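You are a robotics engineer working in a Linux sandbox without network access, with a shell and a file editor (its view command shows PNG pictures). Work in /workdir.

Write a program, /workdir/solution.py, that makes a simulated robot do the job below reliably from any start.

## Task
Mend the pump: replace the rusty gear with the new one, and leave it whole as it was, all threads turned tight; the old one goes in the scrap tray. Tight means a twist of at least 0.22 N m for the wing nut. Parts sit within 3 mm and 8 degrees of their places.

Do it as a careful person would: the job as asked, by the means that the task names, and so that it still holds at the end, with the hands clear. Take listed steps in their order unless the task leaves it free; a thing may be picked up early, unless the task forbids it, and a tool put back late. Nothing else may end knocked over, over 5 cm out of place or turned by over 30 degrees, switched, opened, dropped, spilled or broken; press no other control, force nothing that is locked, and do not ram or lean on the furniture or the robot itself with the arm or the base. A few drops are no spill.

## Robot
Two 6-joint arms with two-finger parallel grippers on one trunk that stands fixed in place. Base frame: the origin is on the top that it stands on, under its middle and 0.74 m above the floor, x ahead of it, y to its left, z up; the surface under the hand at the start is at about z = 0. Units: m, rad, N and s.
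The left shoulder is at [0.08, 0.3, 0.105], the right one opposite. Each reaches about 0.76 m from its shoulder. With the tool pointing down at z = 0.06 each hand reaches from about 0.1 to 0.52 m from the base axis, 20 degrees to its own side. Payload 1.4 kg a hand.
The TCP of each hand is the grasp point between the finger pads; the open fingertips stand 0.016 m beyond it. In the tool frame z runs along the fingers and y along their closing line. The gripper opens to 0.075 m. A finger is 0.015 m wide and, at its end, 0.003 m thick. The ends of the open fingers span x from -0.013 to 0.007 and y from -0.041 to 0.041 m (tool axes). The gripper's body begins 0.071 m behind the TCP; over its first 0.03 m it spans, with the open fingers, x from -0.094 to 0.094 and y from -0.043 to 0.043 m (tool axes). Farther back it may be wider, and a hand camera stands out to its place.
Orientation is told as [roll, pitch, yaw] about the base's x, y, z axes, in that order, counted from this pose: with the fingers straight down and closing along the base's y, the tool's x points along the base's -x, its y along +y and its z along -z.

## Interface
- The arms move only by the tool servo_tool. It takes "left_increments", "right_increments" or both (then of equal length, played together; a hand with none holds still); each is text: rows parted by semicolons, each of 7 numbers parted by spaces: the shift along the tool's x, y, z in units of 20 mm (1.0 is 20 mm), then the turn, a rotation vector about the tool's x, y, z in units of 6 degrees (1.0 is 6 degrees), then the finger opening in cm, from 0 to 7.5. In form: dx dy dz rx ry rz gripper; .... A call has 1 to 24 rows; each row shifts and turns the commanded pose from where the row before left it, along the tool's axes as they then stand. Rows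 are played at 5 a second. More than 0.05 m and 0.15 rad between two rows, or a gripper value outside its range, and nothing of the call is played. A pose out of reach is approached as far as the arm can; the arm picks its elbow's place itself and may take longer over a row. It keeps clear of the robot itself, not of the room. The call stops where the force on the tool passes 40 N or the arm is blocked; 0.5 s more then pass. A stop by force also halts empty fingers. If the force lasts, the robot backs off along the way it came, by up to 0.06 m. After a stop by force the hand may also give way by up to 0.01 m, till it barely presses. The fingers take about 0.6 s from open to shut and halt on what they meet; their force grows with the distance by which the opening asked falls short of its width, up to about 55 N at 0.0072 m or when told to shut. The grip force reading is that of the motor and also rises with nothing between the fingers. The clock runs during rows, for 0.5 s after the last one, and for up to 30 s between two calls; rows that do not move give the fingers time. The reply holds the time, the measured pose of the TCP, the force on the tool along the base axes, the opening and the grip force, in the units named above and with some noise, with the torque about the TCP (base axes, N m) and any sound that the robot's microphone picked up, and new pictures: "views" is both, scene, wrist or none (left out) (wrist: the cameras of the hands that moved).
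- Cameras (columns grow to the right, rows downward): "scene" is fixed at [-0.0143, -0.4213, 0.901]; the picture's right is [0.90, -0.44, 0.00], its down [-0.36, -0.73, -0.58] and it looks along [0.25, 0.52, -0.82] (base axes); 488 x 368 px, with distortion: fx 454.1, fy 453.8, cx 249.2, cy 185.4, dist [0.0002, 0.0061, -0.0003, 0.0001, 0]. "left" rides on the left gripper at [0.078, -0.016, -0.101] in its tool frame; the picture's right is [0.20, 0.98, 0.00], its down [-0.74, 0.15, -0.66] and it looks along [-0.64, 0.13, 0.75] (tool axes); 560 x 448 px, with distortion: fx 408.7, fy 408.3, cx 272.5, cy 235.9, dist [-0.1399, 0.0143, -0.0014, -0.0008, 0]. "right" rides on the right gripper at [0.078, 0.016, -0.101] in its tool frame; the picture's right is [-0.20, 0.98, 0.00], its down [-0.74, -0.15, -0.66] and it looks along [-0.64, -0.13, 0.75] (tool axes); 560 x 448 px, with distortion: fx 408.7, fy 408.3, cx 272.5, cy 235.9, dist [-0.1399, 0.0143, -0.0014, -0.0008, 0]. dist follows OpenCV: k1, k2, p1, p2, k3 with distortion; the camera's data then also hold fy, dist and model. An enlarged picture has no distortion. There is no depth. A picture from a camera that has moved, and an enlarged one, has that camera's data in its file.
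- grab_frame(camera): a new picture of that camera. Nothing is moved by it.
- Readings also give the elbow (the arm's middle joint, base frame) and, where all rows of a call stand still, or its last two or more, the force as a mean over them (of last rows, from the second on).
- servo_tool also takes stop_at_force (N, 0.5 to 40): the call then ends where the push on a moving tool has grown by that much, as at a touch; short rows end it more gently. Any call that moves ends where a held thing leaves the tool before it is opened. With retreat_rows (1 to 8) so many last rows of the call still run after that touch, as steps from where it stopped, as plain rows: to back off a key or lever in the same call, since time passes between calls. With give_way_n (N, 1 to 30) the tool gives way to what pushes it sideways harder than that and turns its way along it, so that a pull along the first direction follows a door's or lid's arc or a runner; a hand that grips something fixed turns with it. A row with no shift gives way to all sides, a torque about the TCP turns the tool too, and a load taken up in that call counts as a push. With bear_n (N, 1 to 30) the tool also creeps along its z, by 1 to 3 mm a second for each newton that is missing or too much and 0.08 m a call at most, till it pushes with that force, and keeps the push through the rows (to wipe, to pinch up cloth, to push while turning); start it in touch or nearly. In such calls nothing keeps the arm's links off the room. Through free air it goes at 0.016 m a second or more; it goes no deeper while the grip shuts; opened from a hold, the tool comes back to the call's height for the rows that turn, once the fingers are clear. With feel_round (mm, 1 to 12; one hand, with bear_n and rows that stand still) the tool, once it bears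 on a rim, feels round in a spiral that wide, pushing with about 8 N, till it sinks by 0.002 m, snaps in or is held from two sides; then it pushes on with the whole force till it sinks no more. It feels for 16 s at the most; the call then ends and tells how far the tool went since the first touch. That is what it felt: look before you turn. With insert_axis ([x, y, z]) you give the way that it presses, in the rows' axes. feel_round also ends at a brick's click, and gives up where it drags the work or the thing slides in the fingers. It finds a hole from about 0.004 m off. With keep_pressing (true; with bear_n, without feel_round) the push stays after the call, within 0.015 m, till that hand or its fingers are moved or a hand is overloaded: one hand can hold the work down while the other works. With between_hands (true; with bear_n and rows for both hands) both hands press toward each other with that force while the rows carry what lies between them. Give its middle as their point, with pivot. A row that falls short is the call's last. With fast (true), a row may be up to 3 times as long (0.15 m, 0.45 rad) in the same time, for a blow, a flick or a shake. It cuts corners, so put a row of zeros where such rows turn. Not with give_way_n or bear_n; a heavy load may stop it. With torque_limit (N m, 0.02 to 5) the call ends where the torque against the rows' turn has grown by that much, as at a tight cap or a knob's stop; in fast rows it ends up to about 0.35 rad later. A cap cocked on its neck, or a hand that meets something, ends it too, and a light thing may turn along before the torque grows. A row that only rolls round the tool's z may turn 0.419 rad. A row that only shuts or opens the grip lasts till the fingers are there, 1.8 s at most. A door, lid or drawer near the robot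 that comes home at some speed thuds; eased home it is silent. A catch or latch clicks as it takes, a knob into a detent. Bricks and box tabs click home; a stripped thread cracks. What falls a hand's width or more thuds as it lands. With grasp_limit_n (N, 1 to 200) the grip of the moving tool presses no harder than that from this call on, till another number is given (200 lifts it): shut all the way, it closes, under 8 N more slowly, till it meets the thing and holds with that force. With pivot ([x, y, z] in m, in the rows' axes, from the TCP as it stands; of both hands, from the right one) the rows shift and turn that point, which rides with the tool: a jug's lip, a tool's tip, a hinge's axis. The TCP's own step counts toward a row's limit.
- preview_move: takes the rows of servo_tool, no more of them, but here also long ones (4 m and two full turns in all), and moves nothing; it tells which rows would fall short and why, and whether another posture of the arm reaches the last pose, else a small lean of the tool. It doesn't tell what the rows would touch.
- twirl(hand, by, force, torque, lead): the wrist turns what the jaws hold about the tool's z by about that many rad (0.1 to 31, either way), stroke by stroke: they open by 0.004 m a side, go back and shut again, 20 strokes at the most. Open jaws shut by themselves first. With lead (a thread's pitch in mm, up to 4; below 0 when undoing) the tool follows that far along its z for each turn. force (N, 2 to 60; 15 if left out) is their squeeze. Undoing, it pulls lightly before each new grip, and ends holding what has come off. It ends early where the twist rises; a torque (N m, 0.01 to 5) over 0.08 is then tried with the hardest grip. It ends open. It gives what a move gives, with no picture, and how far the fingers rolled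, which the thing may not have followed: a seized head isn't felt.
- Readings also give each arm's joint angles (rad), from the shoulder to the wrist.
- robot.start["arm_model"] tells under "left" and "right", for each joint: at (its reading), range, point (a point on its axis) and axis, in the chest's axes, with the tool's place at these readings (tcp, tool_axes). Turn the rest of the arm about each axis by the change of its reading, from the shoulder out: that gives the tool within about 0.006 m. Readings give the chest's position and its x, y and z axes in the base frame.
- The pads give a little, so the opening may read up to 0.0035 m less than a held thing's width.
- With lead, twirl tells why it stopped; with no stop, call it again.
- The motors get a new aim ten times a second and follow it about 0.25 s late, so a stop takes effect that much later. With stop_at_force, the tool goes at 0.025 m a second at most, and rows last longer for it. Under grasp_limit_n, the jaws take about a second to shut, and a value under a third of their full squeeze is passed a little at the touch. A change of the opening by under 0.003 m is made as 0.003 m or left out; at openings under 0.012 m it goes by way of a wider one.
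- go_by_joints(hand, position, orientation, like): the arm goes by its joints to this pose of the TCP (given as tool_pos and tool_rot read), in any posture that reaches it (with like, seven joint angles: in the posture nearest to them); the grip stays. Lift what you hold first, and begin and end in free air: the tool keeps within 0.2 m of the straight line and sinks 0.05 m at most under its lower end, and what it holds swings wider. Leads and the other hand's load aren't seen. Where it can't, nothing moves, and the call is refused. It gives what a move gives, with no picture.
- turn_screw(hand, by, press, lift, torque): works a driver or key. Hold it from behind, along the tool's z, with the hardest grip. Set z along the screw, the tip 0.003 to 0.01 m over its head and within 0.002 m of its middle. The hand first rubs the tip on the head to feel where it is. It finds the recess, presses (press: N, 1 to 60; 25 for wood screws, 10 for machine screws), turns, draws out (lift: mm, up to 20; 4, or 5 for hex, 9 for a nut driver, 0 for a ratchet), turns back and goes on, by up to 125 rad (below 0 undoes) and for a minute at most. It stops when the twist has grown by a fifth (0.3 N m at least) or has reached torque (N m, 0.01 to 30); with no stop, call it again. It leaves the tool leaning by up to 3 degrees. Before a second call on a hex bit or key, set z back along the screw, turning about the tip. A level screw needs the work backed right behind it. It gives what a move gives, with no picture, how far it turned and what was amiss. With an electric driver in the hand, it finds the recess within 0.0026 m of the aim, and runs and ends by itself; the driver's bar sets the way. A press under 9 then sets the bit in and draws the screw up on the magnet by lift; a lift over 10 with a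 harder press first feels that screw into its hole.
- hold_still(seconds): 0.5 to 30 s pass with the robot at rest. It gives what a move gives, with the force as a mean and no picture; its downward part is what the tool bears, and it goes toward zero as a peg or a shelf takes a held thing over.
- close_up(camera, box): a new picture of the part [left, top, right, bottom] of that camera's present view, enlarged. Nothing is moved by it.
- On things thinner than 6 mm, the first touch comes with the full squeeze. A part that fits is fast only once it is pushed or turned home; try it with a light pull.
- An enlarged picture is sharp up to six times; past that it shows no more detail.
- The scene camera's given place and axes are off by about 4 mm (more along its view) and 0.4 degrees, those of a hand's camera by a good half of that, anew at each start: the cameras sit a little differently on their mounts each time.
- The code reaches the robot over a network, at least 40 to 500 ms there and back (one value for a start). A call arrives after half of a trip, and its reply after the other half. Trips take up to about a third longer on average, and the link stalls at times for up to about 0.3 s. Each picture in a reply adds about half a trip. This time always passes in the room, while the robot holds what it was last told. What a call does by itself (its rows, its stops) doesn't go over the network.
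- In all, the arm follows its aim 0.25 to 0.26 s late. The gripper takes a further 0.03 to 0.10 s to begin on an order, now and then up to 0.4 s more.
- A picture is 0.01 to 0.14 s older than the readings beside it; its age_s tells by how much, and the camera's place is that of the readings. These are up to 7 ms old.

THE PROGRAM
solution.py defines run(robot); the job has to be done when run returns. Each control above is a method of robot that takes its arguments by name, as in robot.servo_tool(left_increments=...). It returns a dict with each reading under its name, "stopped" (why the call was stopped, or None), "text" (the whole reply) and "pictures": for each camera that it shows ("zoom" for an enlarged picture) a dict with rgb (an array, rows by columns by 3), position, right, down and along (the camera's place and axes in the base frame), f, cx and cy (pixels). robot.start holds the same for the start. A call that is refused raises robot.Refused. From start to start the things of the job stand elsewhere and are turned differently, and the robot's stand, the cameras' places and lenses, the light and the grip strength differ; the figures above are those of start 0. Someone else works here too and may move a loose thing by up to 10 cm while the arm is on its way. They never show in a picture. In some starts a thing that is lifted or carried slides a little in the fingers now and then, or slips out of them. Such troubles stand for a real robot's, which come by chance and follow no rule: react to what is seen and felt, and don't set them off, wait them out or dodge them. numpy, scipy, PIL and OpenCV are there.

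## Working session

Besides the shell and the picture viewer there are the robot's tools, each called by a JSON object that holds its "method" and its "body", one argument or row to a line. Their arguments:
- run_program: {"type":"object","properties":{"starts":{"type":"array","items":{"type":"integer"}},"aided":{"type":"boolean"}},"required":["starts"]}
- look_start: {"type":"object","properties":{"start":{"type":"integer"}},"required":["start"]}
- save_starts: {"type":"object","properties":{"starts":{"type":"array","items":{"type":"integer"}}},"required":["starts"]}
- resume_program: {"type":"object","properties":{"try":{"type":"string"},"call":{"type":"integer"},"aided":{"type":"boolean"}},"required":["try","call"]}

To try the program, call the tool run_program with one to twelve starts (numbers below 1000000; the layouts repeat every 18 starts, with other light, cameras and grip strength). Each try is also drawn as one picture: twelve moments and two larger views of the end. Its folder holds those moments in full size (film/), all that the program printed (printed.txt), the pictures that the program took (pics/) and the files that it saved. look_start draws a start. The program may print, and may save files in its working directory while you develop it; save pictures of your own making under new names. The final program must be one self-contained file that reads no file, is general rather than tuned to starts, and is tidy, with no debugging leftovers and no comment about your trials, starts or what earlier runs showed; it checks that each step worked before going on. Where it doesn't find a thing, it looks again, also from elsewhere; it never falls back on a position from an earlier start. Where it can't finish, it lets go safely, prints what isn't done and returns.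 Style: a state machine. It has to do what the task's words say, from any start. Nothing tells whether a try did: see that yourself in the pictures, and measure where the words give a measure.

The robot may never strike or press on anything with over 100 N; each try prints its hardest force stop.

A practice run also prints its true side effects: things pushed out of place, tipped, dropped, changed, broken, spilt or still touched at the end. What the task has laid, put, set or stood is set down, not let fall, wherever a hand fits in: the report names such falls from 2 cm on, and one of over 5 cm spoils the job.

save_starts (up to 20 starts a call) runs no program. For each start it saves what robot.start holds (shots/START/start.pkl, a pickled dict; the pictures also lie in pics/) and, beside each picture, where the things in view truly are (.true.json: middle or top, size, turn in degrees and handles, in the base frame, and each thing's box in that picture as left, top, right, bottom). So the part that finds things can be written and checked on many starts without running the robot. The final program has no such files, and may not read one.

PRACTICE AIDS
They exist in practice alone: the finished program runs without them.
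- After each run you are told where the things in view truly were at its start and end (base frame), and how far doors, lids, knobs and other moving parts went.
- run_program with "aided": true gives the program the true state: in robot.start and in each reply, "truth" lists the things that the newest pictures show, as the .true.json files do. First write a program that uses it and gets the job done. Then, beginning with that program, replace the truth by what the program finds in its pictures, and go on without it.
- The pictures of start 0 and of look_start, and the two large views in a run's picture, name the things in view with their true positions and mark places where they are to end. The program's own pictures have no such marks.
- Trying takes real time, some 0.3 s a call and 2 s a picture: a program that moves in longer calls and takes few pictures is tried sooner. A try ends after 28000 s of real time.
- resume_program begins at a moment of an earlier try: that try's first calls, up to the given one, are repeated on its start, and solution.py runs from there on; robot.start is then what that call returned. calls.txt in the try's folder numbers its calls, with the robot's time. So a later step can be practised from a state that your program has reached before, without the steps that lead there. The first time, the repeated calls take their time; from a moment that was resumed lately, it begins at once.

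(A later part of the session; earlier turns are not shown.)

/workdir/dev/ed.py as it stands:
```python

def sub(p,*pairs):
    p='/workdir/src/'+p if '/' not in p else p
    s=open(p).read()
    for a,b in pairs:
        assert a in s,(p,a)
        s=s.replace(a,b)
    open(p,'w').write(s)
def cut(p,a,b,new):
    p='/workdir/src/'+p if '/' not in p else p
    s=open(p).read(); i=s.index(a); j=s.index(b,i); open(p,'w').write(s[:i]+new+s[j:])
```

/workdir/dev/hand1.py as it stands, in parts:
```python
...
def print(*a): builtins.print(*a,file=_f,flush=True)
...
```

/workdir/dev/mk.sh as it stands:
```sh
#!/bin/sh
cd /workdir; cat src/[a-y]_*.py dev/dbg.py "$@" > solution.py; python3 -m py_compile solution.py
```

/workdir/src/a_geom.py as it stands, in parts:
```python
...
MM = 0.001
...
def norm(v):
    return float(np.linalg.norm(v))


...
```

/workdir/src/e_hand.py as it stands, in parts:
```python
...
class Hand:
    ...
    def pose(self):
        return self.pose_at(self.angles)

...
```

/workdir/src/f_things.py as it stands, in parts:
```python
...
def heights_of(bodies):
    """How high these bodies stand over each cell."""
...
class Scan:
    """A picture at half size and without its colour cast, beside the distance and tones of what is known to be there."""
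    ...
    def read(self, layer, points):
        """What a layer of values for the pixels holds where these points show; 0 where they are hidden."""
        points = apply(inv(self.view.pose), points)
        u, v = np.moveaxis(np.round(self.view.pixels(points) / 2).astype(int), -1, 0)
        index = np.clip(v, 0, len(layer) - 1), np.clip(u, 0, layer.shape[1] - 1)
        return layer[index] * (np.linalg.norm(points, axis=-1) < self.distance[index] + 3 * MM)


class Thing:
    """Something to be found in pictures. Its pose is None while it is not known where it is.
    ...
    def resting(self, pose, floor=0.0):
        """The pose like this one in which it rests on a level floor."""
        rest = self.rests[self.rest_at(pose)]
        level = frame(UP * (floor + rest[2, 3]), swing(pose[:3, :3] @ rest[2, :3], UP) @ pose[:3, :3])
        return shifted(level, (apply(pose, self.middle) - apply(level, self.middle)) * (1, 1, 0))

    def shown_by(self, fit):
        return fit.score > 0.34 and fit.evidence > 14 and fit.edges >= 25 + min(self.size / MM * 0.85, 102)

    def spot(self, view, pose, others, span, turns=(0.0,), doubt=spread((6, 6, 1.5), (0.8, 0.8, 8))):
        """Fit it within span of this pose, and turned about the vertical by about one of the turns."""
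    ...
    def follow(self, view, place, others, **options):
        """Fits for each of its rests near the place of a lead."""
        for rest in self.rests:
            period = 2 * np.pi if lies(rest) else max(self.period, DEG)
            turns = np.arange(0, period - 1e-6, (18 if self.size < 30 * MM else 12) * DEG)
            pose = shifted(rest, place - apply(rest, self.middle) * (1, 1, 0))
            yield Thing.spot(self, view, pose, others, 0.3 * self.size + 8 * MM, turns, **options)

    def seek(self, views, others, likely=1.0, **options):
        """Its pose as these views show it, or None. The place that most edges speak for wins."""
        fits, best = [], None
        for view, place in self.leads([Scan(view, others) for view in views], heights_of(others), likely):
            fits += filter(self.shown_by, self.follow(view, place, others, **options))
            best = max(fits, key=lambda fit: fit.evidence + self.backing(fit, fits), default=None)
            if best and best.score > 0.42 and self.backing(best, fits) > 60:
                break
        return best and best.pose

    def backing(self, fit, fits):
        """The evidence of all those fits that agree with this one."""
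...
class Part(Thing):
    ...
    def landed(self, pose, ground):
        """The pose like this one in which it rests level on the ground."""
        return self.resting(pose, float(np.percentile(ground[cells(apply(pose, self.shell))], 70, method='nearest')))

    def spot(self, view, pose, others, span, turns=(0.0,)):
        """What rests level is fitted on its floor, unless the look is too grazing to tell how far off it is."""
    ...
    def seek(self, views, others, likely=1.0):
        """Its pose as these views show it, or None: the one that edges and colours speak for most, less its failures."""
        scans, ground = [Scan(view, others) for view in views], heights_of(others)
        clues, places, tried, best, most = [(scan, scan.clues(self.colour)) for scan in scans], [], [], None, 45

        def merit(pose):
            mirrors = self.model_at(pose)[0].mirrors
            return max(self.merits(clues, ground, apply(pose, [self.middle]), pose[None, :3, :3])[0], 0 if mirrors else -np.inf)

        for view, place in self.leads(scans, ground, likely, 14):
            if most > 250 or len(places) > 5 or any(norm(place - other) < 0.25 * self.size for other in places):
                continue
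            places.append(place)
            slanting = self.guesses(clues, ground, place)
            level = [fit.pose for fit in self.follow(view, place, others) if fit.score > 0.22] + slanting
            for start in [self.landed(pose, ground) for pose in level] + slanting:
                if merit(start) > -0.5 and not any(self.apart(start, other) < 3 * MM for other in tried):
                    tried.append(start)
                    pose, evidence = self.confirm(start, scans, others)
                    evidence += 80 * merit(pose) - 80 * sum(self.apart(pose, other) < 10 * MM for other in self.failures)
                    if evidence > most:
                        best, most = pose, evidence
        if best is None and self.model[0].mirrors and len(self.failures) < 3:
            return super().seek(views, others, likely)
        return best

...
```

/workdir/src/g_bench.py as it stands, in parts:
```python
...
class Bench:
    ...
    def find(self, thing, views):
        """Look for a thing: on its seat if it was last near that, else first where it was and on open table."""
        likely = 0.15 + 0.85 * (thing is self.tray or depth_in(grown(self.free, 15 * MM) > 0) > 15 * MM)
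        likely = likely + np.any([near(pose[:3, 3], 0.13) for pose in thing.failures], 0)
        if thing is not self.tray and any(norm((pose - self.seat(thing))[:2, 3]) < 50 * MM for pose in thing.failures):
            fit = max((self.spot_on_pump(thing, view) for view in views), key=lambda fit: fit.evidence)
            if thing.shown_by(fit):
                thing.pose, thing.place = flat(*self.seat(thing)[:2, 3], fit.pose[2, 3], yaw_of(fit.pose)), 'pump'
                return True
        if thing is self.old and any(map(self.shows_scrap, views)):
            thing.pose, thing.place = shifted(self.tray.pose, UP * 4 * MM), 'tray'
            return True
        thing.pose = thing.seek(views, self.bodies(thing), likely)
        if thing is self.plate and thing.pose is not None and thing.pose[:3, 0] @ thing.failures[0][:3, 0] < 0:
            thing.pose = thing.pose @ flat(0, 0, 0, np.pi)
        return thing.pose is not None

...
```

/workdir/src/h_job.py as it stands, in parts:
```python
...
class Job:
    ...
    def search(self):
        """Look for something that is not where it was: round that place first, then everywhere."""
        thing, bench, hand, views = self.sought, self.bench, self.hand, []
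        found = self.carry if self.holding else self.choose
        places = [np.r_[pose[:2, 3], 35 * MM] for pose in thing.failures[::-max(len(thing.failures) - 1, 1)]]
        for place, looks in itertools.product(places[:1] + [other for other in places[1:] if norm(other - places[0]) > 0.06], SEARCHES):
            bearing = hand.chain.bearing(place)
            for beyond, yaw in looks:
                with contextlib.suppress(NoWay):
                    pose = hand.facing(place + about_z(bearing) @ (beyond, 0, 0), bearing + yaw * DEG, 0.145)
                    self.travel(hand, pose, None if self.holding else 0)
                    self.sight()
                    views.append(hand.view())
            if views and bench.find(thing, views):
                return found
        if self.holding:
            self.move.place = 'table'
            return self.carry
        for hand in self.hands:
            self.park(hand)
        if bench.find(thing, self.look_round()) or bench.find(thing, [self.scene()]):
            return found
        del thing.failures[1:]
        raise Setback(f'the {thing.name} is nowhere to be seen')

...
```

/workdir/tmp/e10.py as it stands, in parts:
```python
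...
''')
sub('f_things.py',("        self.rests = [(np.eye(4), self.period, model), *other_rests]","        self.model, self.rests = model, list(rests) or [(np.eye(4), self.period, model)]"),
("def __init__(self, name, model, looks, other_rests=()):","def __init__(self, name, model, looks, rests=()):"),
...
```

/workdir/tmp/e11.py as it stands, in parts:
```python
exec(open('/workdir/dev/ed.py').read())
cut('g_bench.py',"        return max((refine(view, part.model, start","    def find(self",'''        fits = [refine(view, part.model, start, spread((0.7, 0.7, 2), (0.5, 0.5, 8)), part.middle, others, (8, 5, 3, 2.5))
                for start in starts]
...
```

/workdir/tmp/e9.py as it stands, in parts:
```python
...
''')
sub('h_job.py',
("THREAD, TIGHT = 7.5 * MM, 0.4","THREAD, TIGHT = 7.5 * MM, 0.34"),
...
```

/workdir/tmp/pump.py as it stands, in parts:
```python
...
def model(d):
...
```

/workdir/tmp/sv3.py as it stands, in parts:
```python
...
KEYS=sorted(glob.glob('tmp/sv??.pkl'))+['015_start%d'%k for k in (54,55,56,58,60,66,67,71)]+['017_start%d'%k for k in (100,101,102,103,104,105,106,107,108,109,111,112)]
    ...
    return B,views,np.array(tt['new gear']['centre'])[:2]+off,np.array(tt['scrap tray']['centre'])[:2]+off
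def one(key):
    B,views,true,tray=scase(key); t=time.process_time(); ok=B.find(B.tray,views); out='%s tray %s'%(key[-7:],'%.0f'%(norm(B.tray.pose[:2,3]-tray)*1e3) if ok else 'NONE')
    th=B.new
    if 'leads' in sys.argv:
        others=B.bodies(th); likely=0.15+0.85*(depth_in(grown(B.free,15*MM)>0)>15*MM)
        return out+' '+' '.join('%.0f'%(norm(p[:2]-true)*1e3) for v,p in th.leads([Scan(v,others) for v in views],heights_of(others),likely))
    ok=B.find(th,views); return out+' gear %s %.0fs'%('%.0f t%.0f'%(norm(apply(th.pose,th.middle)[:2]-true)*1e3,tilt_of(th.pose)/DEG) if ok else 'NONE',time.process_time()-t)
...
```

```bash
cd /workdir && export OMP_NUM_THREADS=1 && python3 - <<'EOF'
exec(open('dev/ed.py').read())
sub('f_things.py',("""        if best is None and self.model[0].mirrors and len(self.failures) < 3:
            return super().seek(views, others, likely)
""",""),("""            level = [fit.pose for fit in self.follow(view, place, others) if fit.score > 0.22] + slanting
""","""            level = [next(self.follow(view, place, others)).pose, *slanting]
"""),("if most > 250 or len(places) > 5","if most > 200 or len(places) > 4"),
("""        scans, ground = [Scan(view, others) for view in views], heights_of(others)
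        clues, places, tried, best, most = [(scan, scan.clues(self.colour)) for scan in scans], [], [], None, 45
""","""        best = None if self.failures else super().seek(views, others, likely)
        if best is not None:
            return self.resting(best, 0.0)
        scans, ground = [Scan(view, others) for view in views], heights_of(others)
        clues, places, tried, most = [(scan, scan.clues(self.colour)) for scan in scans], [], [], 45
"""),("self.resting(best, 0.0)","self.landed(best, heights_of(others))"))
sub('g_bench.py',("thing.pose is not None and thing.pose[:3, 0] @ thing.failures[0][:3, 0] < 0","thing.pose is not None and thing.failures and thing.pose[:3, 0] @ thing.failures[0][:3, 0] < 0"))
sub('h_job.py',("        del thing.failures[1:]\n","        self.in_a_row, thing.failures = self.in_a_row + 3, []\n"))
EOF
./dev/mk.sh dev/lab2.py; sed -i 's/^def one(key):/def one(key):/' tmp/sv3.py; cat > tmp/sv5.py <<'EOF'
exec(open("/workdir/tmp/sv3.py").read().rsplit("if __name__",1)[0])
if __name__=='__main__':
    with Pool(2) as p:
        for x in p.imap(one,[k for k in KEYS if any(a in k[-7:] for a in sys.argv[1:])]): print(x,flush=True)
EOF
time python3 tmp/sv5.py v38 v53 t54 t56 t58 t66 t67 100 102 105 106 107 108 111 112
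```

```text
v38.pkl tray 4 gear 2 t90 25s
v53.pkl tray 6 gear 0 t0 42s
start54 tray 9 gear 14 t0 39s
start56 tray 3 gear 3 t90 31s
start58 tray 16 gear 10 t0 37s
start66 tray 16 gear 16 t0 33s
start67 tray 5 gear 1 t0 38s
tart100 tray 5 gear 8 t0 43s
tart102 tray 16 gear 12 t0 46s
tart105 tray 9 gear 16 t0 43s
tart106 tray 26 gear 0 t0 36s
tart107 tray 4 gear 0 t0 33s
tart108 tray 9 gear 12 t0 38s
tart111 tray 4 gear 0 t0 36s
tart112 tray 3 gear 7 t0 36s
real	5m23.173s
user	9m37.030s
sys	0m19.795s
```

```bash
cd /workdir && export OMP_NUM_THREADS=1 && python3 - <<'EOF'
exec(open('dev/ed.py').read())
sub('f_things.py',("""                break
        return best and best.pose
""","""                break
        for view in sorted(views, key=lambda view: norm((view.pose - best.pose)[:3, 3])) if best else ():
            fit = Thing.spot(self, view, best.pose, others, 20 * MM, **options)
            if self.shown_by(fit) and fit.evidence > best.evidence / 2:
                return fit.pose
        return best and best.pose
"""),("""The place that most edges speak for wins.\"\"\"""","""The place that most edges speak for wins, as seen from nearest.\"\"\""""))
EOF
./dev/mk.sh dev/lab2.py; time python3 tmp/sv5.py t54 t58 t66 101 102 105 106 108
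```

```text
start54 tray 33 gear 27 t0 38s
start58 tray 2 gear 10 t0 40s
start66 tray 15 gear 15 t0 37s
tart101 tray 13 gear 1 t0 21s
tart102 tray 22 gear 12 t0 43s
tart105 tray 13 gear 29 t0 33s
tart106 tray 15 gear 0 t0 41s
tart108 tray 34 gear 24 t0 41s
real	2m41.056s
user	5m2.589s
sys	0m11.449s
```

```bash
cd /workdir && python3 - <<'EOF'
exec(open('dev/ed.py').read())
cut('f_things.py',"        for view in sorted(views, key=lambda view: norm((view.pose - best.pose)","        return best and best.pose","")
sub('f_things.py',(", as seen from nearest.","."))
EOF
./dev/mk.sh dev/lab2.py
```

```text
(no output)
```

{"method": "run_program", "body": {
  "starts": [134,135,136,137,138,139,140,141,142,143,144,146],
  "aided": true
}}

```text
start 134: the program ran to its end; ended at 1719 s after 583 calls; force stops 0; side effects: none; picture: runs/020_start134/film.png
truly, at the start (base frame, m): drive gear middle [0.34, 0.135, 0.058], turned -90.0 degrees; new gear middle [0.22, 0.186, 0.033], turned -95.0 degrees; wear plate middle [0.34, 0.12, 0.059], turned -90.0 degrees; pump cover middle [0.34, 0.12, 0.077], turned -90.0 degrees; thick washer middle [0.34, 0.182, 0.089], turned -90.0 degrees; thick washer middle [0.34, 0.058, 0.089], turned -90.0 degrees; wing nut middle [0.34, 0.182, 0.104], turned -90.0 degrees; wing nut middle [0.34, 0.058, 0.104], turned -90.0 degrees; scrap top [0.453, -0.137, 0.004], turned -56.0 degrees; pump leaflet middle [0.58, 0.214, 0.133], turned -84.0 degrees; scrap tray middle [0.453, -0.137, 0.018], turned -56.0 degrees; gear block middle [0.26, -0.145, 0.013], turned -90.0 degrees; wiper roll middle [0.64, 0.62, 0.095], turned -90.0 degrees
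truly, at the end (base frame, m): drive gear middle [0.34, 0.136, 0.058], turned -97.0 degrees; wear plate middle [0.34, 0.12, 0.059], turned -90.0 degrees; pump cover middle [0.34, 0.12, 0.077], turned -90.0 degrees; thick washer middle [0.34, 0.182, 0.089], turned -98.0 degrees; thick washer middle [0.339, 0.058, 0.089], turned -159.0 degrees; wing nut middle [0.34, 0.182, 0.104], turned 34.0 degrees; wing nut middle [0.34, 0.058, 0.104], turned 19.0 degrees; rusty gear middle [0.456, -0.132, 0.037], turned -139.0 degrees; scrap top [0.454, -0.137, 0.004], turned -56.0 degrees; gear block middle [0.26, -0.145, 0.013], turned -90.0 degrees; scrap tray middle [0.454, -0.137, 0.018], turned -56.0 degrees; pump leaflet middle [0.58, 0.214, 0.133], turned -84.0 degrees
wear plate: it slipped out of the fingers
new gear: the new gear is not where it was
new gear: the new gear is not where it was
new gear: it does not go down to its seat
washer: the washer is not where it was
wing nut: the fingers missed it
The pump is mended, and the rusty gear is in the scrap tray.

start 135: the program ran to its end; ended at 1833 s after 596 calls; force stops 0; side effects: none; picture: runs/020_start135/film.png
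truly, at the start (base frame, m): drive gear middle [0.24, 0.135, 0.058], turned -90.0 degrees; new gear middle [0.348, 0.054, 0.033], turned 14.0 degrees; wear plate middle [0.24, 0.12, 0.059], turned -90.0 degrees; pump cover middle [0.24, 0.12, 0.077], turned -90.0 degrees; thick washer middle [0.24, 0.182, 0.089], turned -90.0 degrees; thick washer middle [0.24, 0.058, 0.089], turned -90.0 degrees; wing nut middle [0.24, 0.182, 0.104], turned -90.0 degrees; wing nut middle [0.24, 0.058, 0.104], turned -90.0 degrees; scrap top [0.295, -0.116, 0.004], turned -78.0 degrees; pump leaflet middle [0.499, 0.2, 0.133], turned -86.0 degrees; scrap tray middle [0.295, -0.116, 0.018], turned -78.0 degrees; gear block middle [0.16, -0.145, 0.013], turned -90.0 degrees; wiper roll middle [0.54, 0.62, 0.095], turned -90.0 degrees
truly, at the end (base frame, m): wear plate middle [0.24, 0.12, 0.059], turned -90.0 degrees; pump cover middle [0.24, 0.12, 0.077], turned -90.0 degrees; thick washer middle [0.24, 0.058, 0.089], turned -12.0 degrees; wing nut middle [0.082, -0.037, 0.007], turned -20.0 degrees; rusty gear middle [0.286, -0.093, 0.037], turned -43.0 degrees; scrap top [0.295, -0.116, 0.004], turned -78.0 degrees; gear block middle [0.16, -0.145, 0.013], turned -90.0 degrees; scrap tray middle [0.295, -0.116, 0.018], turned -78.0 degrees
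cover: it slipped out of the fingers
new gear: it slipped out of the fingers
cover: the cover is not where it was
cover: it slipped out of the fingers
cover: the cover is not where it was
washer: the washer is not where it was
wing nut: the wing nut is not where it was
wing nut: no hand can move it
wing nut: no hand can move it
wing nut: no hand can move it
wing nut: the hand has no clear way
wing nut: the hand has no clear way
wing nut: the hand has no clear way
wing nut: the hand has no clear way
wing nut: the hand has no clear way
wing nut: the hand has no clear way
wing nut: the hand has no clear way
wing nut: the hand has no clear way
wing nut: the hand has no clear way
wing nut: the hand has no clear way
Not done: wing nut to the pump

start 136: the program ran to its end; ended at 1223 s after 485 calls; force stops 0; side effects: none; picture: runs/020_start136/film.png
truly, at the start (base frame, m): drive gear middle [0.34, 0.185, 0.058], turned -90.0 degrees; new gear middle [0.175, 0.214, 0.033], turned 41.0 degrees; wear plate middle [0.34, 0.17, 0.059], turned -90.0 degrees; pump cover middle [0.34, 0.17, 0.077], turned -90.0 degrees; thick washer middle [0.34, 0.232, 0.089], turned -90.0 degrees; thick washer middle [0.34, 0.108, 0.089], turned -90.0 degrees; wing nut middle [0.34, 0.232, 0.104], turned -90.0 degrees; wing nut middle [0.34, 0.108, 0.104], turned -90.0 degrees; scrap top [0.383, -0.095, 0.004], turned -96.0 degrees; scrap tray middle [0.383, -0.095, 0.018], turned -96.0 degrees; pump leaflet middle [0.613, 0.163, 0.133], turned -96.0 degrees; gear block middle [0.26, -0.095, 0.013], turned -90.0 degrees; wiper roll middle [0.64, 0.67, 0.095], turned -90.0 degrees
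truly, at the end (base frame, m): drive gear middle [0.34, 0.185, 0.058], turned -90.0 degrees; wear plate middle [0.34, 0.17, 0.059], turned -90.0 degrees; pump cover middle [0.34, 0.17, 0.077], turned -90.0 degrees; thick washer middle [0.34, 0.232, 0.089], turned -88.0 degrees; thick washer middle [0.339, 0.108, 0.089], turned 175.0 degrees; wing nut middle [0.34, 0.232, 0.104], turned 45.0 degrees; wing nut middle [0.34, 0.108, 0.104], turned 21.0 degrees; rusty gear middle [0.389, -0.074, 0.037], turned -31.0 degrees; gear block middle [0.26, -0.095, 0.013], turned -90.0 degrees; scrap tray middle [0.383, -0.095, 0.018], turned -96.0 degrees
cover: it slipped out of the fingers
The pump is mended, and the rusty gear is in the scrap tray.

start 137: the program ran to its end; ended at 1409 s after 529 calls; force stops 0; side effects: none; picture: runs/020_start137/film.png
truly, at the start (base frame, m): drive gear middle [0.34, 0.085, 0.058], turned -90.0 degrees; new gear middle [0.202, -0.006, 0.033], turned 131.0 degrees; wear plate middle [0.34, 0.07, 0.059], turned -90.0 degrees; pump cover middle [0.34, 0.07, 0.077], turned -90.0 degrees; thick washer middle [0.34, 0.132, 0.089], turned -90.0 degrees; thick washer middle [0.34, 0.008, 0.089], turned -90.0 degrees; wing nut middle [0.34, 0.132, 0.104], turned -90.0 degrees; wing nut middle [0.34, 0.008, 0.104], turned -90.0 degrees; scrap top [0.379, -0.235, 0.004], turned -100.0 degrees; scrap tray middle [0.379, -0.235, 0.018], turned -100.0 degrees; gear block middle [0.26, -0.195, 0.013], turned -90.0 degrees; pump leaflet middle [0.568, -0.015, 0.133], turned -90.0 degrees; wiper roll middle [0.64, 0.57, 0.095], turned -90.0 degrees
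truly, at the end (base frame, m): drive gear middle [0.34, 0.086, 0.058], turned -91.0 degrees; wear plate middle [0.34, 0.07, 0.059], turned -90.0 degrees; pump cover middle [0.34, 0.07, 0.077], turned -90.0 degrees; thick washer middle [0.34, 0.132, 0.089], turned -80.0 degrees; thick washer middle [0.34, 0.008, 0.089], turned -78.0 degrees; wing nut middle [0.34, 0.132, 0.104], turned 33.0 degrees; wing nut middle [0.34, 0.008, 0.104], turned -74.0 degrees; rusty gear middle [0.381, -0.238, 0.037], turned -75.0 degrees; scrap top [0.379, -0.235, 0.004], turned -100.0 degrees; gear block middle [0.26, -0.195, 0.013], turned -90.0 degrees; scrap tray middle [0.379, -0.235, 0.018], turned -100.0 degrees
washer: it slipped out of the fingers
cover: it slipped out of the fingers
wear plate: it slipped out of the fingers
rusty gear: it slipped out of the fingers
The pump is mended, and the rusty gear is in the scrap tray.

start 138: the program ran to its end; ended at 992 s after 293 calls; force stops 0; side effects: gp worn on the floor; picture: runs/020_start138/film.png
truly, at the start (base frame, m): drive gear middle [0.34, 0.035, 0.058], turned -90.0 degrees; new gear middle [0.37, -0.225, 0.033], turned 119.0 degrees; wear plate middle [0.34, 0.02, 0.059], turned -90.0 degrees; pump cover middle [0.34, 0.02, 0.077], turned -90.0 degrees; thick washer middle [0.34, 0.082, 0.089], turned -90.0 degrees; thick washer middle [0.34, -0.042, 0.089], turned -90.0 degrees; wing nut middle [0.34, 0.082, 0.104], turned -90.0 degrees; wing nut middle [0.34, -0.042, 0.104], turned -90.0 degrees; scrap top [0.165, 0.014, 0.004], turned 122.0 degrees; gear block middle [0.26, -0.245, 0.013], turned -90.0 degrees; pump leaflet middle [0.55, 0.137, 0.133], turned -82.0 degrees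; wiper roll middle [0.64, 0.52, 0.095], turned -90.0 degrees; scrap tray middle [0.165, 0.014, 0.018], turned 122.0 degrees
truly, at the end (base frame, m): new gear middle [0.37, -0.225, 0.033], turned 119.0 degrees; wear plate middle [0.328, 0.253, 0.004], turned -9.0 degrees; pump cover middle [0.205, 0.021, 0.014], turned -68.0 degrees; thick washer middle [0.266, 0.174, 0.004], turned -41.0 degrees; thick washer middle [0.226, -0.107, 0.004], turned -119.0 degrees; wing nut middle [0.327, 0.174, 0.01], turned -9.0 degrees; wing nut middle [0.324, -0.127, 0.01], turned 162.0 degrees; scrap top [0.116, -0.001, 0.004], turned 115.0 degrees; gear block middle [0.26, -0.245, 0.013], turned -90.0 degrees; pump leaflet middle [0.55, 0.137, 0.133], turned -82.0 degrees; scrap tray middle [0.116, -0.001, 0.018], turned 115.0 degrees
cover: it slipped out of the fingers
rusty gear: it slipped out of the fingers
rusty gear: the rusty gear is nowhere to be seen
rusty gear: the rusty gear is nowhere to be seen
rusty gear: the rusty gear is not where it was
Not done: rusty gear to the tray, new gear to the pump, wear plate to the pump, cover to the pump, washer to the pump, washer to the pump, wing nut to the pump, wing nut to the pump

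start 139: the program ran to its end; ended at 1575 s after 429 calls; force stops 0; side effects: none; picture: runs/020_start139/film.png
truly, at the start (base frame, m): drive gear middle [0.336, 0.067, 0.058], turned -135.0 degrees; new gear middle [0.429, 0.023, 0.033], turned -29.0 degrees; wear plate middle [0.325, 0.057, 0.059], turned -135.0 degrees; pump cover middle [0.325, 0.057, 0.077], turned -135.0 degrees; thick washer middle [0.369, 0.1, 0.089], turned -135.0 degrees; thick washer middle [0.281, 0.013, 0.089], turned -135.0 degrees; wing nut middle [0.369, 0.1, 0.104], turned -135.0 degrees; wing nut middle [0.281, 0.013, 0.104], turned -135.0 degrees; scrap top [0.256, -0.12, 0.004], turned -4.0 degrees; scrap tray middle [0.256, -0.12, 0.018], turned -4.0 degrees; pump leaflet middle [0.534, -0.145, 0.133], turned -135.0 degrees; gear block middle [0.081, -0.074, 0.013], turned -135.0 degrees
truly, at the end (base frame, m): drive gear middle [0.336, 0.067, 0.058], turned -135.0 degrees; new gear middle [0.303, -0.308, 0.033], turned -123.0 degrees; wear plate middle [0.21, 0.126, 0.004], turned -157.0 degrees; pump cover middle [0.281, 0.25, 0.014], turned 25.0 degrees; thick washer middle [0.381, 0.208, 0.004], turned -59.0 degrees; thick washer middle [0.18, 0.052, 0.004], turned -174.0 degrees; wing nut middle [0.319, 0.188, 0.01], turned -5.0 degrees; wing nut middle [0.2, -0.005, 0.01], turned -83.0 degrees; rusty gear middle [0.232, -0.121, 0.037], turned -50.0 degrees; scrap top [0.256, -0.12, 0.004], turned -4.0 degrees; scrap tray middle [0.256, -0.12, 0.018], turned -4.0 degrees; gear block middle [0.081, -0.074, 0.013], turned -135.0 degrees; pump leaflet middle [0.535, -0.145, 0.133], turned -135.0 degrees
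wear plate: it slipped out of the fingers
new gear: it slipped out of the fingers
new gear: it slipped out of the fingers
new gear: no hand can move it
new gear: the fingers met something on the way down
new gear: something is in the way of putting it down
new gear: the new gear is not where it was
new gear: no hand can move it
new gear: no hand can move it
new gear: no hand can move it
new gear: the hand has no clear way
new gear: the hand has no clear way
Not done: new gear to the pump, wear plate to the pump, cover to the pump, washer to the pump, washer to the pump, wing nut to the pump, wing nut to the pump

start 140: the program ran to its end; ended at 741 s after 233 calls; force stops 0; side effects: gp worn was dropped, not set down; picture: runs/020_start140/film.png
truly, at the start (base frame, m): drive gear middle [0.29, 0.085, 0.058], turned -90.0 degrees; new gear middle [0.297, -0.082, 0.033], turned 160.0 degrees; wear plate middle [0.29, 0.07, 0.059], turned -90.0 degrees; pump cover middle [0.29, 0.07, 0.077], turned -90.0 degrees; thick washer middle [0.29, 0.132, 0.089], turned -90.0 degrees; thick washer middle [0.29, 0.008, 0.089], turned -90.0 degrees; wing nut middle [0.29, 0.132, 0.104], turned -90.0 degrees; wing nut middle [0.29, 0.008, 0.104], turned -90.0 degrees; scrap top [0.353, -0.206, 0.004], turned -92.0 degrees; pump leaflet middle [0.482, 0.18, 0.133], turned -88.0 degrees; scrap tray middle [0.353, -0.206, 0.018], turned -92.0 degrees; gear block middle [0.21, -0.195, 0.013], turned -90.0 degrees; wiper roll middle [0.59, 0.57, 0.095], turned -90.0 degrees
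truly, at the end (base frame, m): new gear middle [0.297, -0.082, 0.033], turned 160.0 degrees; wear plate middle [0.118, -0.035, 0.004], turned -80.0 degrees; pump cover middle [0.277, 0.302, 0.014], turned 0.0 degrees; wing nut middle [0.281, 0.222, 0.01], turned -3.0 degrees; wing nut middle [0.179, 0.027, 0.01], turned -84.0 degrees; scrap top [0.353, -0.206, 0.004], turned -92.0 degrees; gear block middle [0.21, -0.195, 0.013], turned -90.0 degrees; scrap tray middle [0.353, -0.206, 0.018], turned -92.0 degrees; pump leaflet middle [0.482, 0.18, 0.133], turned -88.0 degrees
rusty gear: it slipped out of the fingers
rusty gear: no hand can move it
rusty gear: no hand can move it
rusty gear: the hand has no clear way
rusty gear: no hand can move it
rusty gear: no hand can move it
rusty gear: no hand can move it
rusty gear: no hand can move it
rusty gear: row 1 steps farther than a row can; nothing moved
rusty gear: row 1 steps farther than a row can; nothing moved
Not done: rusty gear to the tray, new gear to the pump, wear plate to the pump, cover to the pump, washer to the pump, washer to the pump, wing nut to the pump, wing nut to the pump

start 141: the program ran to its end; ended at 1508 s after 493 calls; force stops 0; side effects: none; picture: runs/020_start141/film.png
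truly, at the start (base frame, m): new gear middle [0.093, 0.064, 0.033], turned 132.0 degrees; wear plate middle [0.34, 0.12, 0.059], turned -90.0 degrees; pump cover middle [0.34, 0.12, 0.077], turned -90.0 degrees; thick washer middle [0.34, 0.182, 0.089], turned -90.0 degrees; thick washer middle [0.34, 0.058, 0.089], turned -90.0 degrees; wing nut middle [0.34, 0.182, 0.104], turned -90.0 degrees; wing nut middle [0.34, 0.058, 0.104], turned -90.0 degrees; scrap top [0.441, -0.138, 0.004], turned -111.0 degrees; pump leaflet middle [0.558, 0.209, 0.133], turned -103.0 degrees; scrap tray middle [0.441, -0.138, 0.018], turned -111.0 degrees; gear block middle [0.26, -0.145, 0.013], turned -90.0 degrees; wiper roll middle [0.64, 0.62, 0.095], turned -90.0 degrees
truly, at the end (base frame, m): wear plate middle [0.34, 0.12, 0.059], turned -90.0 degrees; pump cover middle [0.34, 0.12, 0.077], turned -90.0 degrees; thick washer middle [0.34, 0.182, 0.089], turned -99.0 degrees; thick washer middle [0.34, 0.059, 0.089], turned -97.0 degrees; wing nut middle [0.34, 0.182, 0.104], turned 35.0 degrees; wing nut middle [0.251, -0.013, 0.008], turned -51.0 degrees; rusty gear middle [0.428, -0.159, 0.037], turned -176.0 degrees; scrap top [0.441, -0.138, 0.004], turned -111.0 degrees; gear block middle [0.26, -0.145, 0.013], turned -90.0 degrees; scrap tray middle [0.441, -0.138, 0.018], turned -111.0 degrees; pump leaflet middle [0.558, 0.209, 0.133], turned -103.0 degrees
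wing nut: it slipped out of the fingers
cover: it slipped out of the fingers
new gear: the new gear is not where it was
wear plate: it slipped out of the fingers
washer: the washer is not where it was
wing nut: the fingers missed it
wing nut: the fingers missed it
wing nut: no hand can move it
wing nut: no hand can move it
wing nut: no hand can move it
wing nut: no hand can move it
wing nut: no hand can move it
wing nut: no hand can move it
wing nut: no hand can move it
wing nut: no hand can move it
Not done: wing nut to the pump

start 142: the program ran to its end; ended at 1337 s after 499 calls; force stops 0; side effects: none; picture: runs/020_start142/film.png
truly, at the start (base frame, m): drive gear middle [0.34, 0.135, 0.058], turned -90.0 degrees; new gear middle [0.105, 0.079, 0.033], turned 86.0 degrees; wear plate middle [0.34, 0.12, 0.059], turned -90.0 degrees; pump cover middle [0.34, 0.12, 0.077], turned -90.0 degrees; thick washer middle [0.34, 0.182, 0.089], turned -90.0 degrees; thick washer middle [0.34, 0.058, 0.089], turned -90.0 degrees; wing nut middle [0.34, 0.182, 0.104], turned -90.0 degrees; wing nut middle [0.34, 0.058, 0.104], turned -90.0 degrees; scrap top [0.438, -0.13, 0.004], turned -79.0 degrees; pump leaflet middle [0.543, 0.232, 0.133], turned -97.0 degrees; scrap tray middle [0.438, -0.13, 0.018], turned -79.0 degrees; gear block middle [0.26, -0.145, 0.013], turned -90.0 degrees; wiper roll middle [0.64, 0.62, 0.095], turned -90.0 degrees
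truly, at the end (base frame, m): drive gear middle [0.34, 0.136, 0.058], turned -91.0 degrees; wear plate middle [0.34, 0.12, 0.059], turned -90.0 degrees; pump cover middle [0.34, 0.12, 0.077], turned -90.0 degrees; thick washer middle [0.341, 0.182, 0.089], turned 53.0 degrees; thick washer middle [0.34, 0.058, 0.089], turned -120.0 degrees; wing nut middle [0.34, 0.182, 0.104], turned 34.0 degrees; wing nut middle [0.34, 0.058, 0.104], turned 21.0 degrees; rusty gear middle [0.433, -0.133, 0.037], turned -140.0 degrees; scrap top [0.439, -0.129, 0.004], turned -79.0 degrees; pump leaflet middle [0.543, 0.232, 0.133], turned -97.0 degrees; scrap tray middle [0.439, -0.129, 0.018], turned -79.0 degrees
washer: it slipped out of the fingers
wear plate: the wear plate is not where it was
cover: it does not go down to its seat
The pump is mended, and the rusty gear is in the scrap tray.

start 143: the program ran to its end; ended at 1688 s after 491 calls; force stops 0; side effects: none; picture: runs/020_start143/film.png
truly, at the start (base frame, m): drive gear middle [0.29, 0.085, 0.058], turned -90.0 degrees; new gear middle [0.385, -0.01, 0.033], turned 82.0 degrees; wear plate middle [0.29, 0.07, 0.059], turned -90.0 degrees; pump cover middle [0.29, 0.07, 0.077], turned -90.0 degrees; thick washer middle [0.29, 0.132, 0.089], turned -90.0 degrees; thick washer middle [0.29, 0.008, 0.089], turned -90.0 degrees; wing nut middle [0.29, 0.132, 0.104], turned -90.0 degrees; wing nut middle [0.29, 0.008, 0.104], turned -90.0 degrees; scrap top [0.344, -0.18, 0.004], turned -111.0 degrees; scrap tray middle [0.344, -0.18, 0.018], turned -111.0 degrees; gear block middle [0.21, -0.195, 0.013], turned -90.0 degrees; pump leaflet middle [0.586, -0.018, 0.133], turned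 -92.0 degrees; wiper roll middle [0.59, 0.57, 0.095], turned -90.0 degrees
truly, at the end (base frame, m): drive gear middle [0.29, 0.085, 0.058], turned -90.0 degrees; wear plate middle [0.29, 0.07, 0.059], turned -90.0 degrees; pump cover middle [0.29, 0.07, 0.077], turned -90.0 degrees; thick washer middle [0.29, 0.133, 0.089], turned 174.0 degrees; thick washer middle [0.291, 0.008, 0.089], turned 46.0 degrees; wing nut middle [0.237, 0.131, 0.009], turned -13.0 degrees; wing nut middle [0.183, 0.018, 0.01], turned -85.0 degrees; rusty gear middle [0.35, -0.183, 0.037], turned -102.0 degrees; scrap top [0.344, -0.18, 0.004], turned -111.0 degrees; gear block middle [0.21, -0.195, 0.013], turned -90.0 degrees; scrap tray middle [0.344, -0.18, 0.018], turned -111.0 degrees
wing nut: it slipped out of the fingers
rusty gear: it slipped out of the fingers
washer: it slipped out of the fingers
wing nut: no hand can move it
wing nut: no hand can move it
wing nut: no hand can move it
wing nut: no hand can move it
wing nut: no hand can move it
wing nut: no hand can move it
wing nut: no hand can move it
wing nut: no hand can move it
wing nut: no hand can move it
wing nut: the wing nut is nowhere to be seen
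Not done: wing nut to the pump, wing nut to the pump

start 144: the program ran to its end; ended at 1778 s after 539 calls; force stops 0; side effects: none; picture: runs/020_start144/film.png
truly, at the start (base frame, m): drive gear middle [0.24, 0.135, 0.058], turned -90.0 degrees; new gear middle [0.066, -0.141, 0.033], turned -76.0 degrees; wear plate middle [0.24, 0.12, 0.059], turned -90.0 degrees; pump cover middle [0.24, 0.12, 0.077], turned -90.0 degrees; thick washer middle [0.24, 0.182, 0.089], turned -90.0 degrees; thick washer middle [0.24, 0.058, 0.089], turned -90.0 degrees; wing nut middle [0.24, 0.182, 0.104], turned -90.0 degrees; wing nut middle [0.24, 0.058, 0.104], turned -90.0 degrees; scrap top [0.377, -0.161, 0.004], turned -117.0 degrees; pump leaflet middle [0.447, 0.208, 0.133], turned -81.0 degrees; scrap tray middle [0.377, -0.161, 0.018], turned -117.0 degrees; gear block middle [0.16, -0.145, 0.013], turned -90.0 degrees; wiper roll middle [0.54, 0.62, 0.095], turned -90.0 degrees
truly, at the end (base frame, m): pump cover middle [0.221, 0.388, 0.014], turned 9.0 degrees; thick washer middle [0.289, 0.3, 0.004], turned -130.0 degrees; wing nut middle [0.201, -0.006, 0.008], turned -50.0 degrees; rusty gear middle [0.378, -0.163, 0.037], turned -140.0 degrees; scrap top [0.377, -0.16, 0.004], turned -117.0 degrees; gear block middle [0.16, -0.145, 0.013], turned -90.0 degrees; pump leaflet middle [0.447, 0.207, 0.133], turned -81.0 degrees; scrap tray middle [0.377, -0.16, 0.018], turned -117.0 degrees; wiper roll middle [0.54, 0.62, 0.095], turned -90.0 degrees
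wing nut: it slipped out of the fingers
cover: it slipped out of the fingers
cover: row 2 steps farther than a row can; nothing moved
cover: the cover is not where it was
washer: the washer is not where it was
cover: no hand can move it
cover: no hand can move it
cover: no hand can move it
cover: it is not seen between the fingers
cover: it is not seen between the fingers
cover: the cover is not where it was
cover: row 1 steps farther than a row can; nothing moved
cover: the cover is not where it was
cover: the cover is not where it was
cover: the cover is not where it was
cover: the cover is not where it was
cover: the cover is not where it was
cover: the cover is nowhere to be seen
Not done: cover to the pump, washer to the pump, washer to the pump, wing nut to the pump, wing nut to the pump

start 146: the program ran to its end; ended at 1209 s after 382 calls; force stops 0; side effects: none; picture: runs/020_start146/film.png
truly, at the start (base frame, m): drive gear middle [0.34, 0.235, 0.058], turned -90.0 degrees; new gear middle [0.305, -0.041, 0.017], turned 69.0 degrees; wear plate middle [0.34, 0.22, 0.059], turned -90.0 degrees; pump cover middle [0.34, 0.22, 0.077], turned -90.0 degrees; thick washer middle [0.34, 0.282, 0.089], turned -90.0 degrees; thick washer middle [0.34, 0.158, 0.089], turned -90.0 degrees; wing nut middle [0.34, 0.282, 0.104], turned -90.0 degrees; wing nut middle [0.34, 0.158, 0.104], turned -90.0 degrees; scrap top [0.393, -0.015, 0.004], turned -77.0 degrees; pump leaflet middle [0.594, 0.219, 0.133], turned -85.0 degrees; scrap tray middle [0.393, -0.015, 0.018], turned -77.0 degrees; gear block middle [0.224, -0.052, 0.013], turned -101.0 degrees
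truly, at the end (base frame, m): drive gear middle [0.34, 0.235, 0.058], turned -90.0 degrees; new gear middle [0.34, 0.205, 0.05], turned -36.0 degrees; wear plate middle [0.34, 0.22, 0.059], turned -90.0 degrees; pump cover middle [0.459, 0.247, 0.014], turned -84.0 degrees; thick washer middle [0.278, 0.356, 0.004], turned -75.0 degrees; thick washer middle [0.236, 0.175, 0.004], turned -128.0 degrees; wing nut middle [0.335, 0.374, 0.01], turned -2.0 degrees; wing nut middle [0.256, 0.096, 0.01], turned -64.0 degrees; rusty gear middle [0.416, -0.044, 0.037], turned -3.0 degrees; scrap top [0.411, -0.045, 0.004], turned -92.0 degrees; gear block middle [0.224, -0.052, 0.013], turned -101.0 degrees; pump leaflet middle [0.596, 0.219, 0.133], turned -85.0 degrees; scrap tray middle [0.411, -0.045, 0.018], turned -92.0 degrees
wear plate: it slipped out of the fingers
wear plate: it slipped out of the fingers
rusty gear: the scrap tray is not where it was
new gear: it slipped out of the fingers
cover: it slipped out of the fingers
cover: no hand can move it
cover: no hand can move it
cover: no hand can move it
cover: no hand can move it
cover: no hand can move it
cover: no hand can move it
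cover: the cover is not where it was
cover: the cover is not where it was
cover: no hand can move it
Not done: cover to the pump, washer to the pump, washer to the pump, wing nut to the pump, wing nut to the pump
```

```bash
cd /workdir; ls; wc -l src/*; ls runs | tail -15
```

```text
__pycache__
dev
pics
runs
shots
solution.py
src
src_bak1
src_bak2
src_bak3
src_bak4
start0
tmp
   119 src/a_geom.py
   267 src/b_fit.py
   148 src/c_models.py
    79 src/d_arm.py
   233 src/e_hand.py
   328 src/f_things.py
   380 src/g_bench.py
   549 src/h_job.py
  2103 total
018_start130
018_start131
019_start133
020_start134
020_start135
020_start136
020_start137
020_start138
020_start139
020_start140
020_start141
020_start142
020_start143
020_start144
020_start146
```

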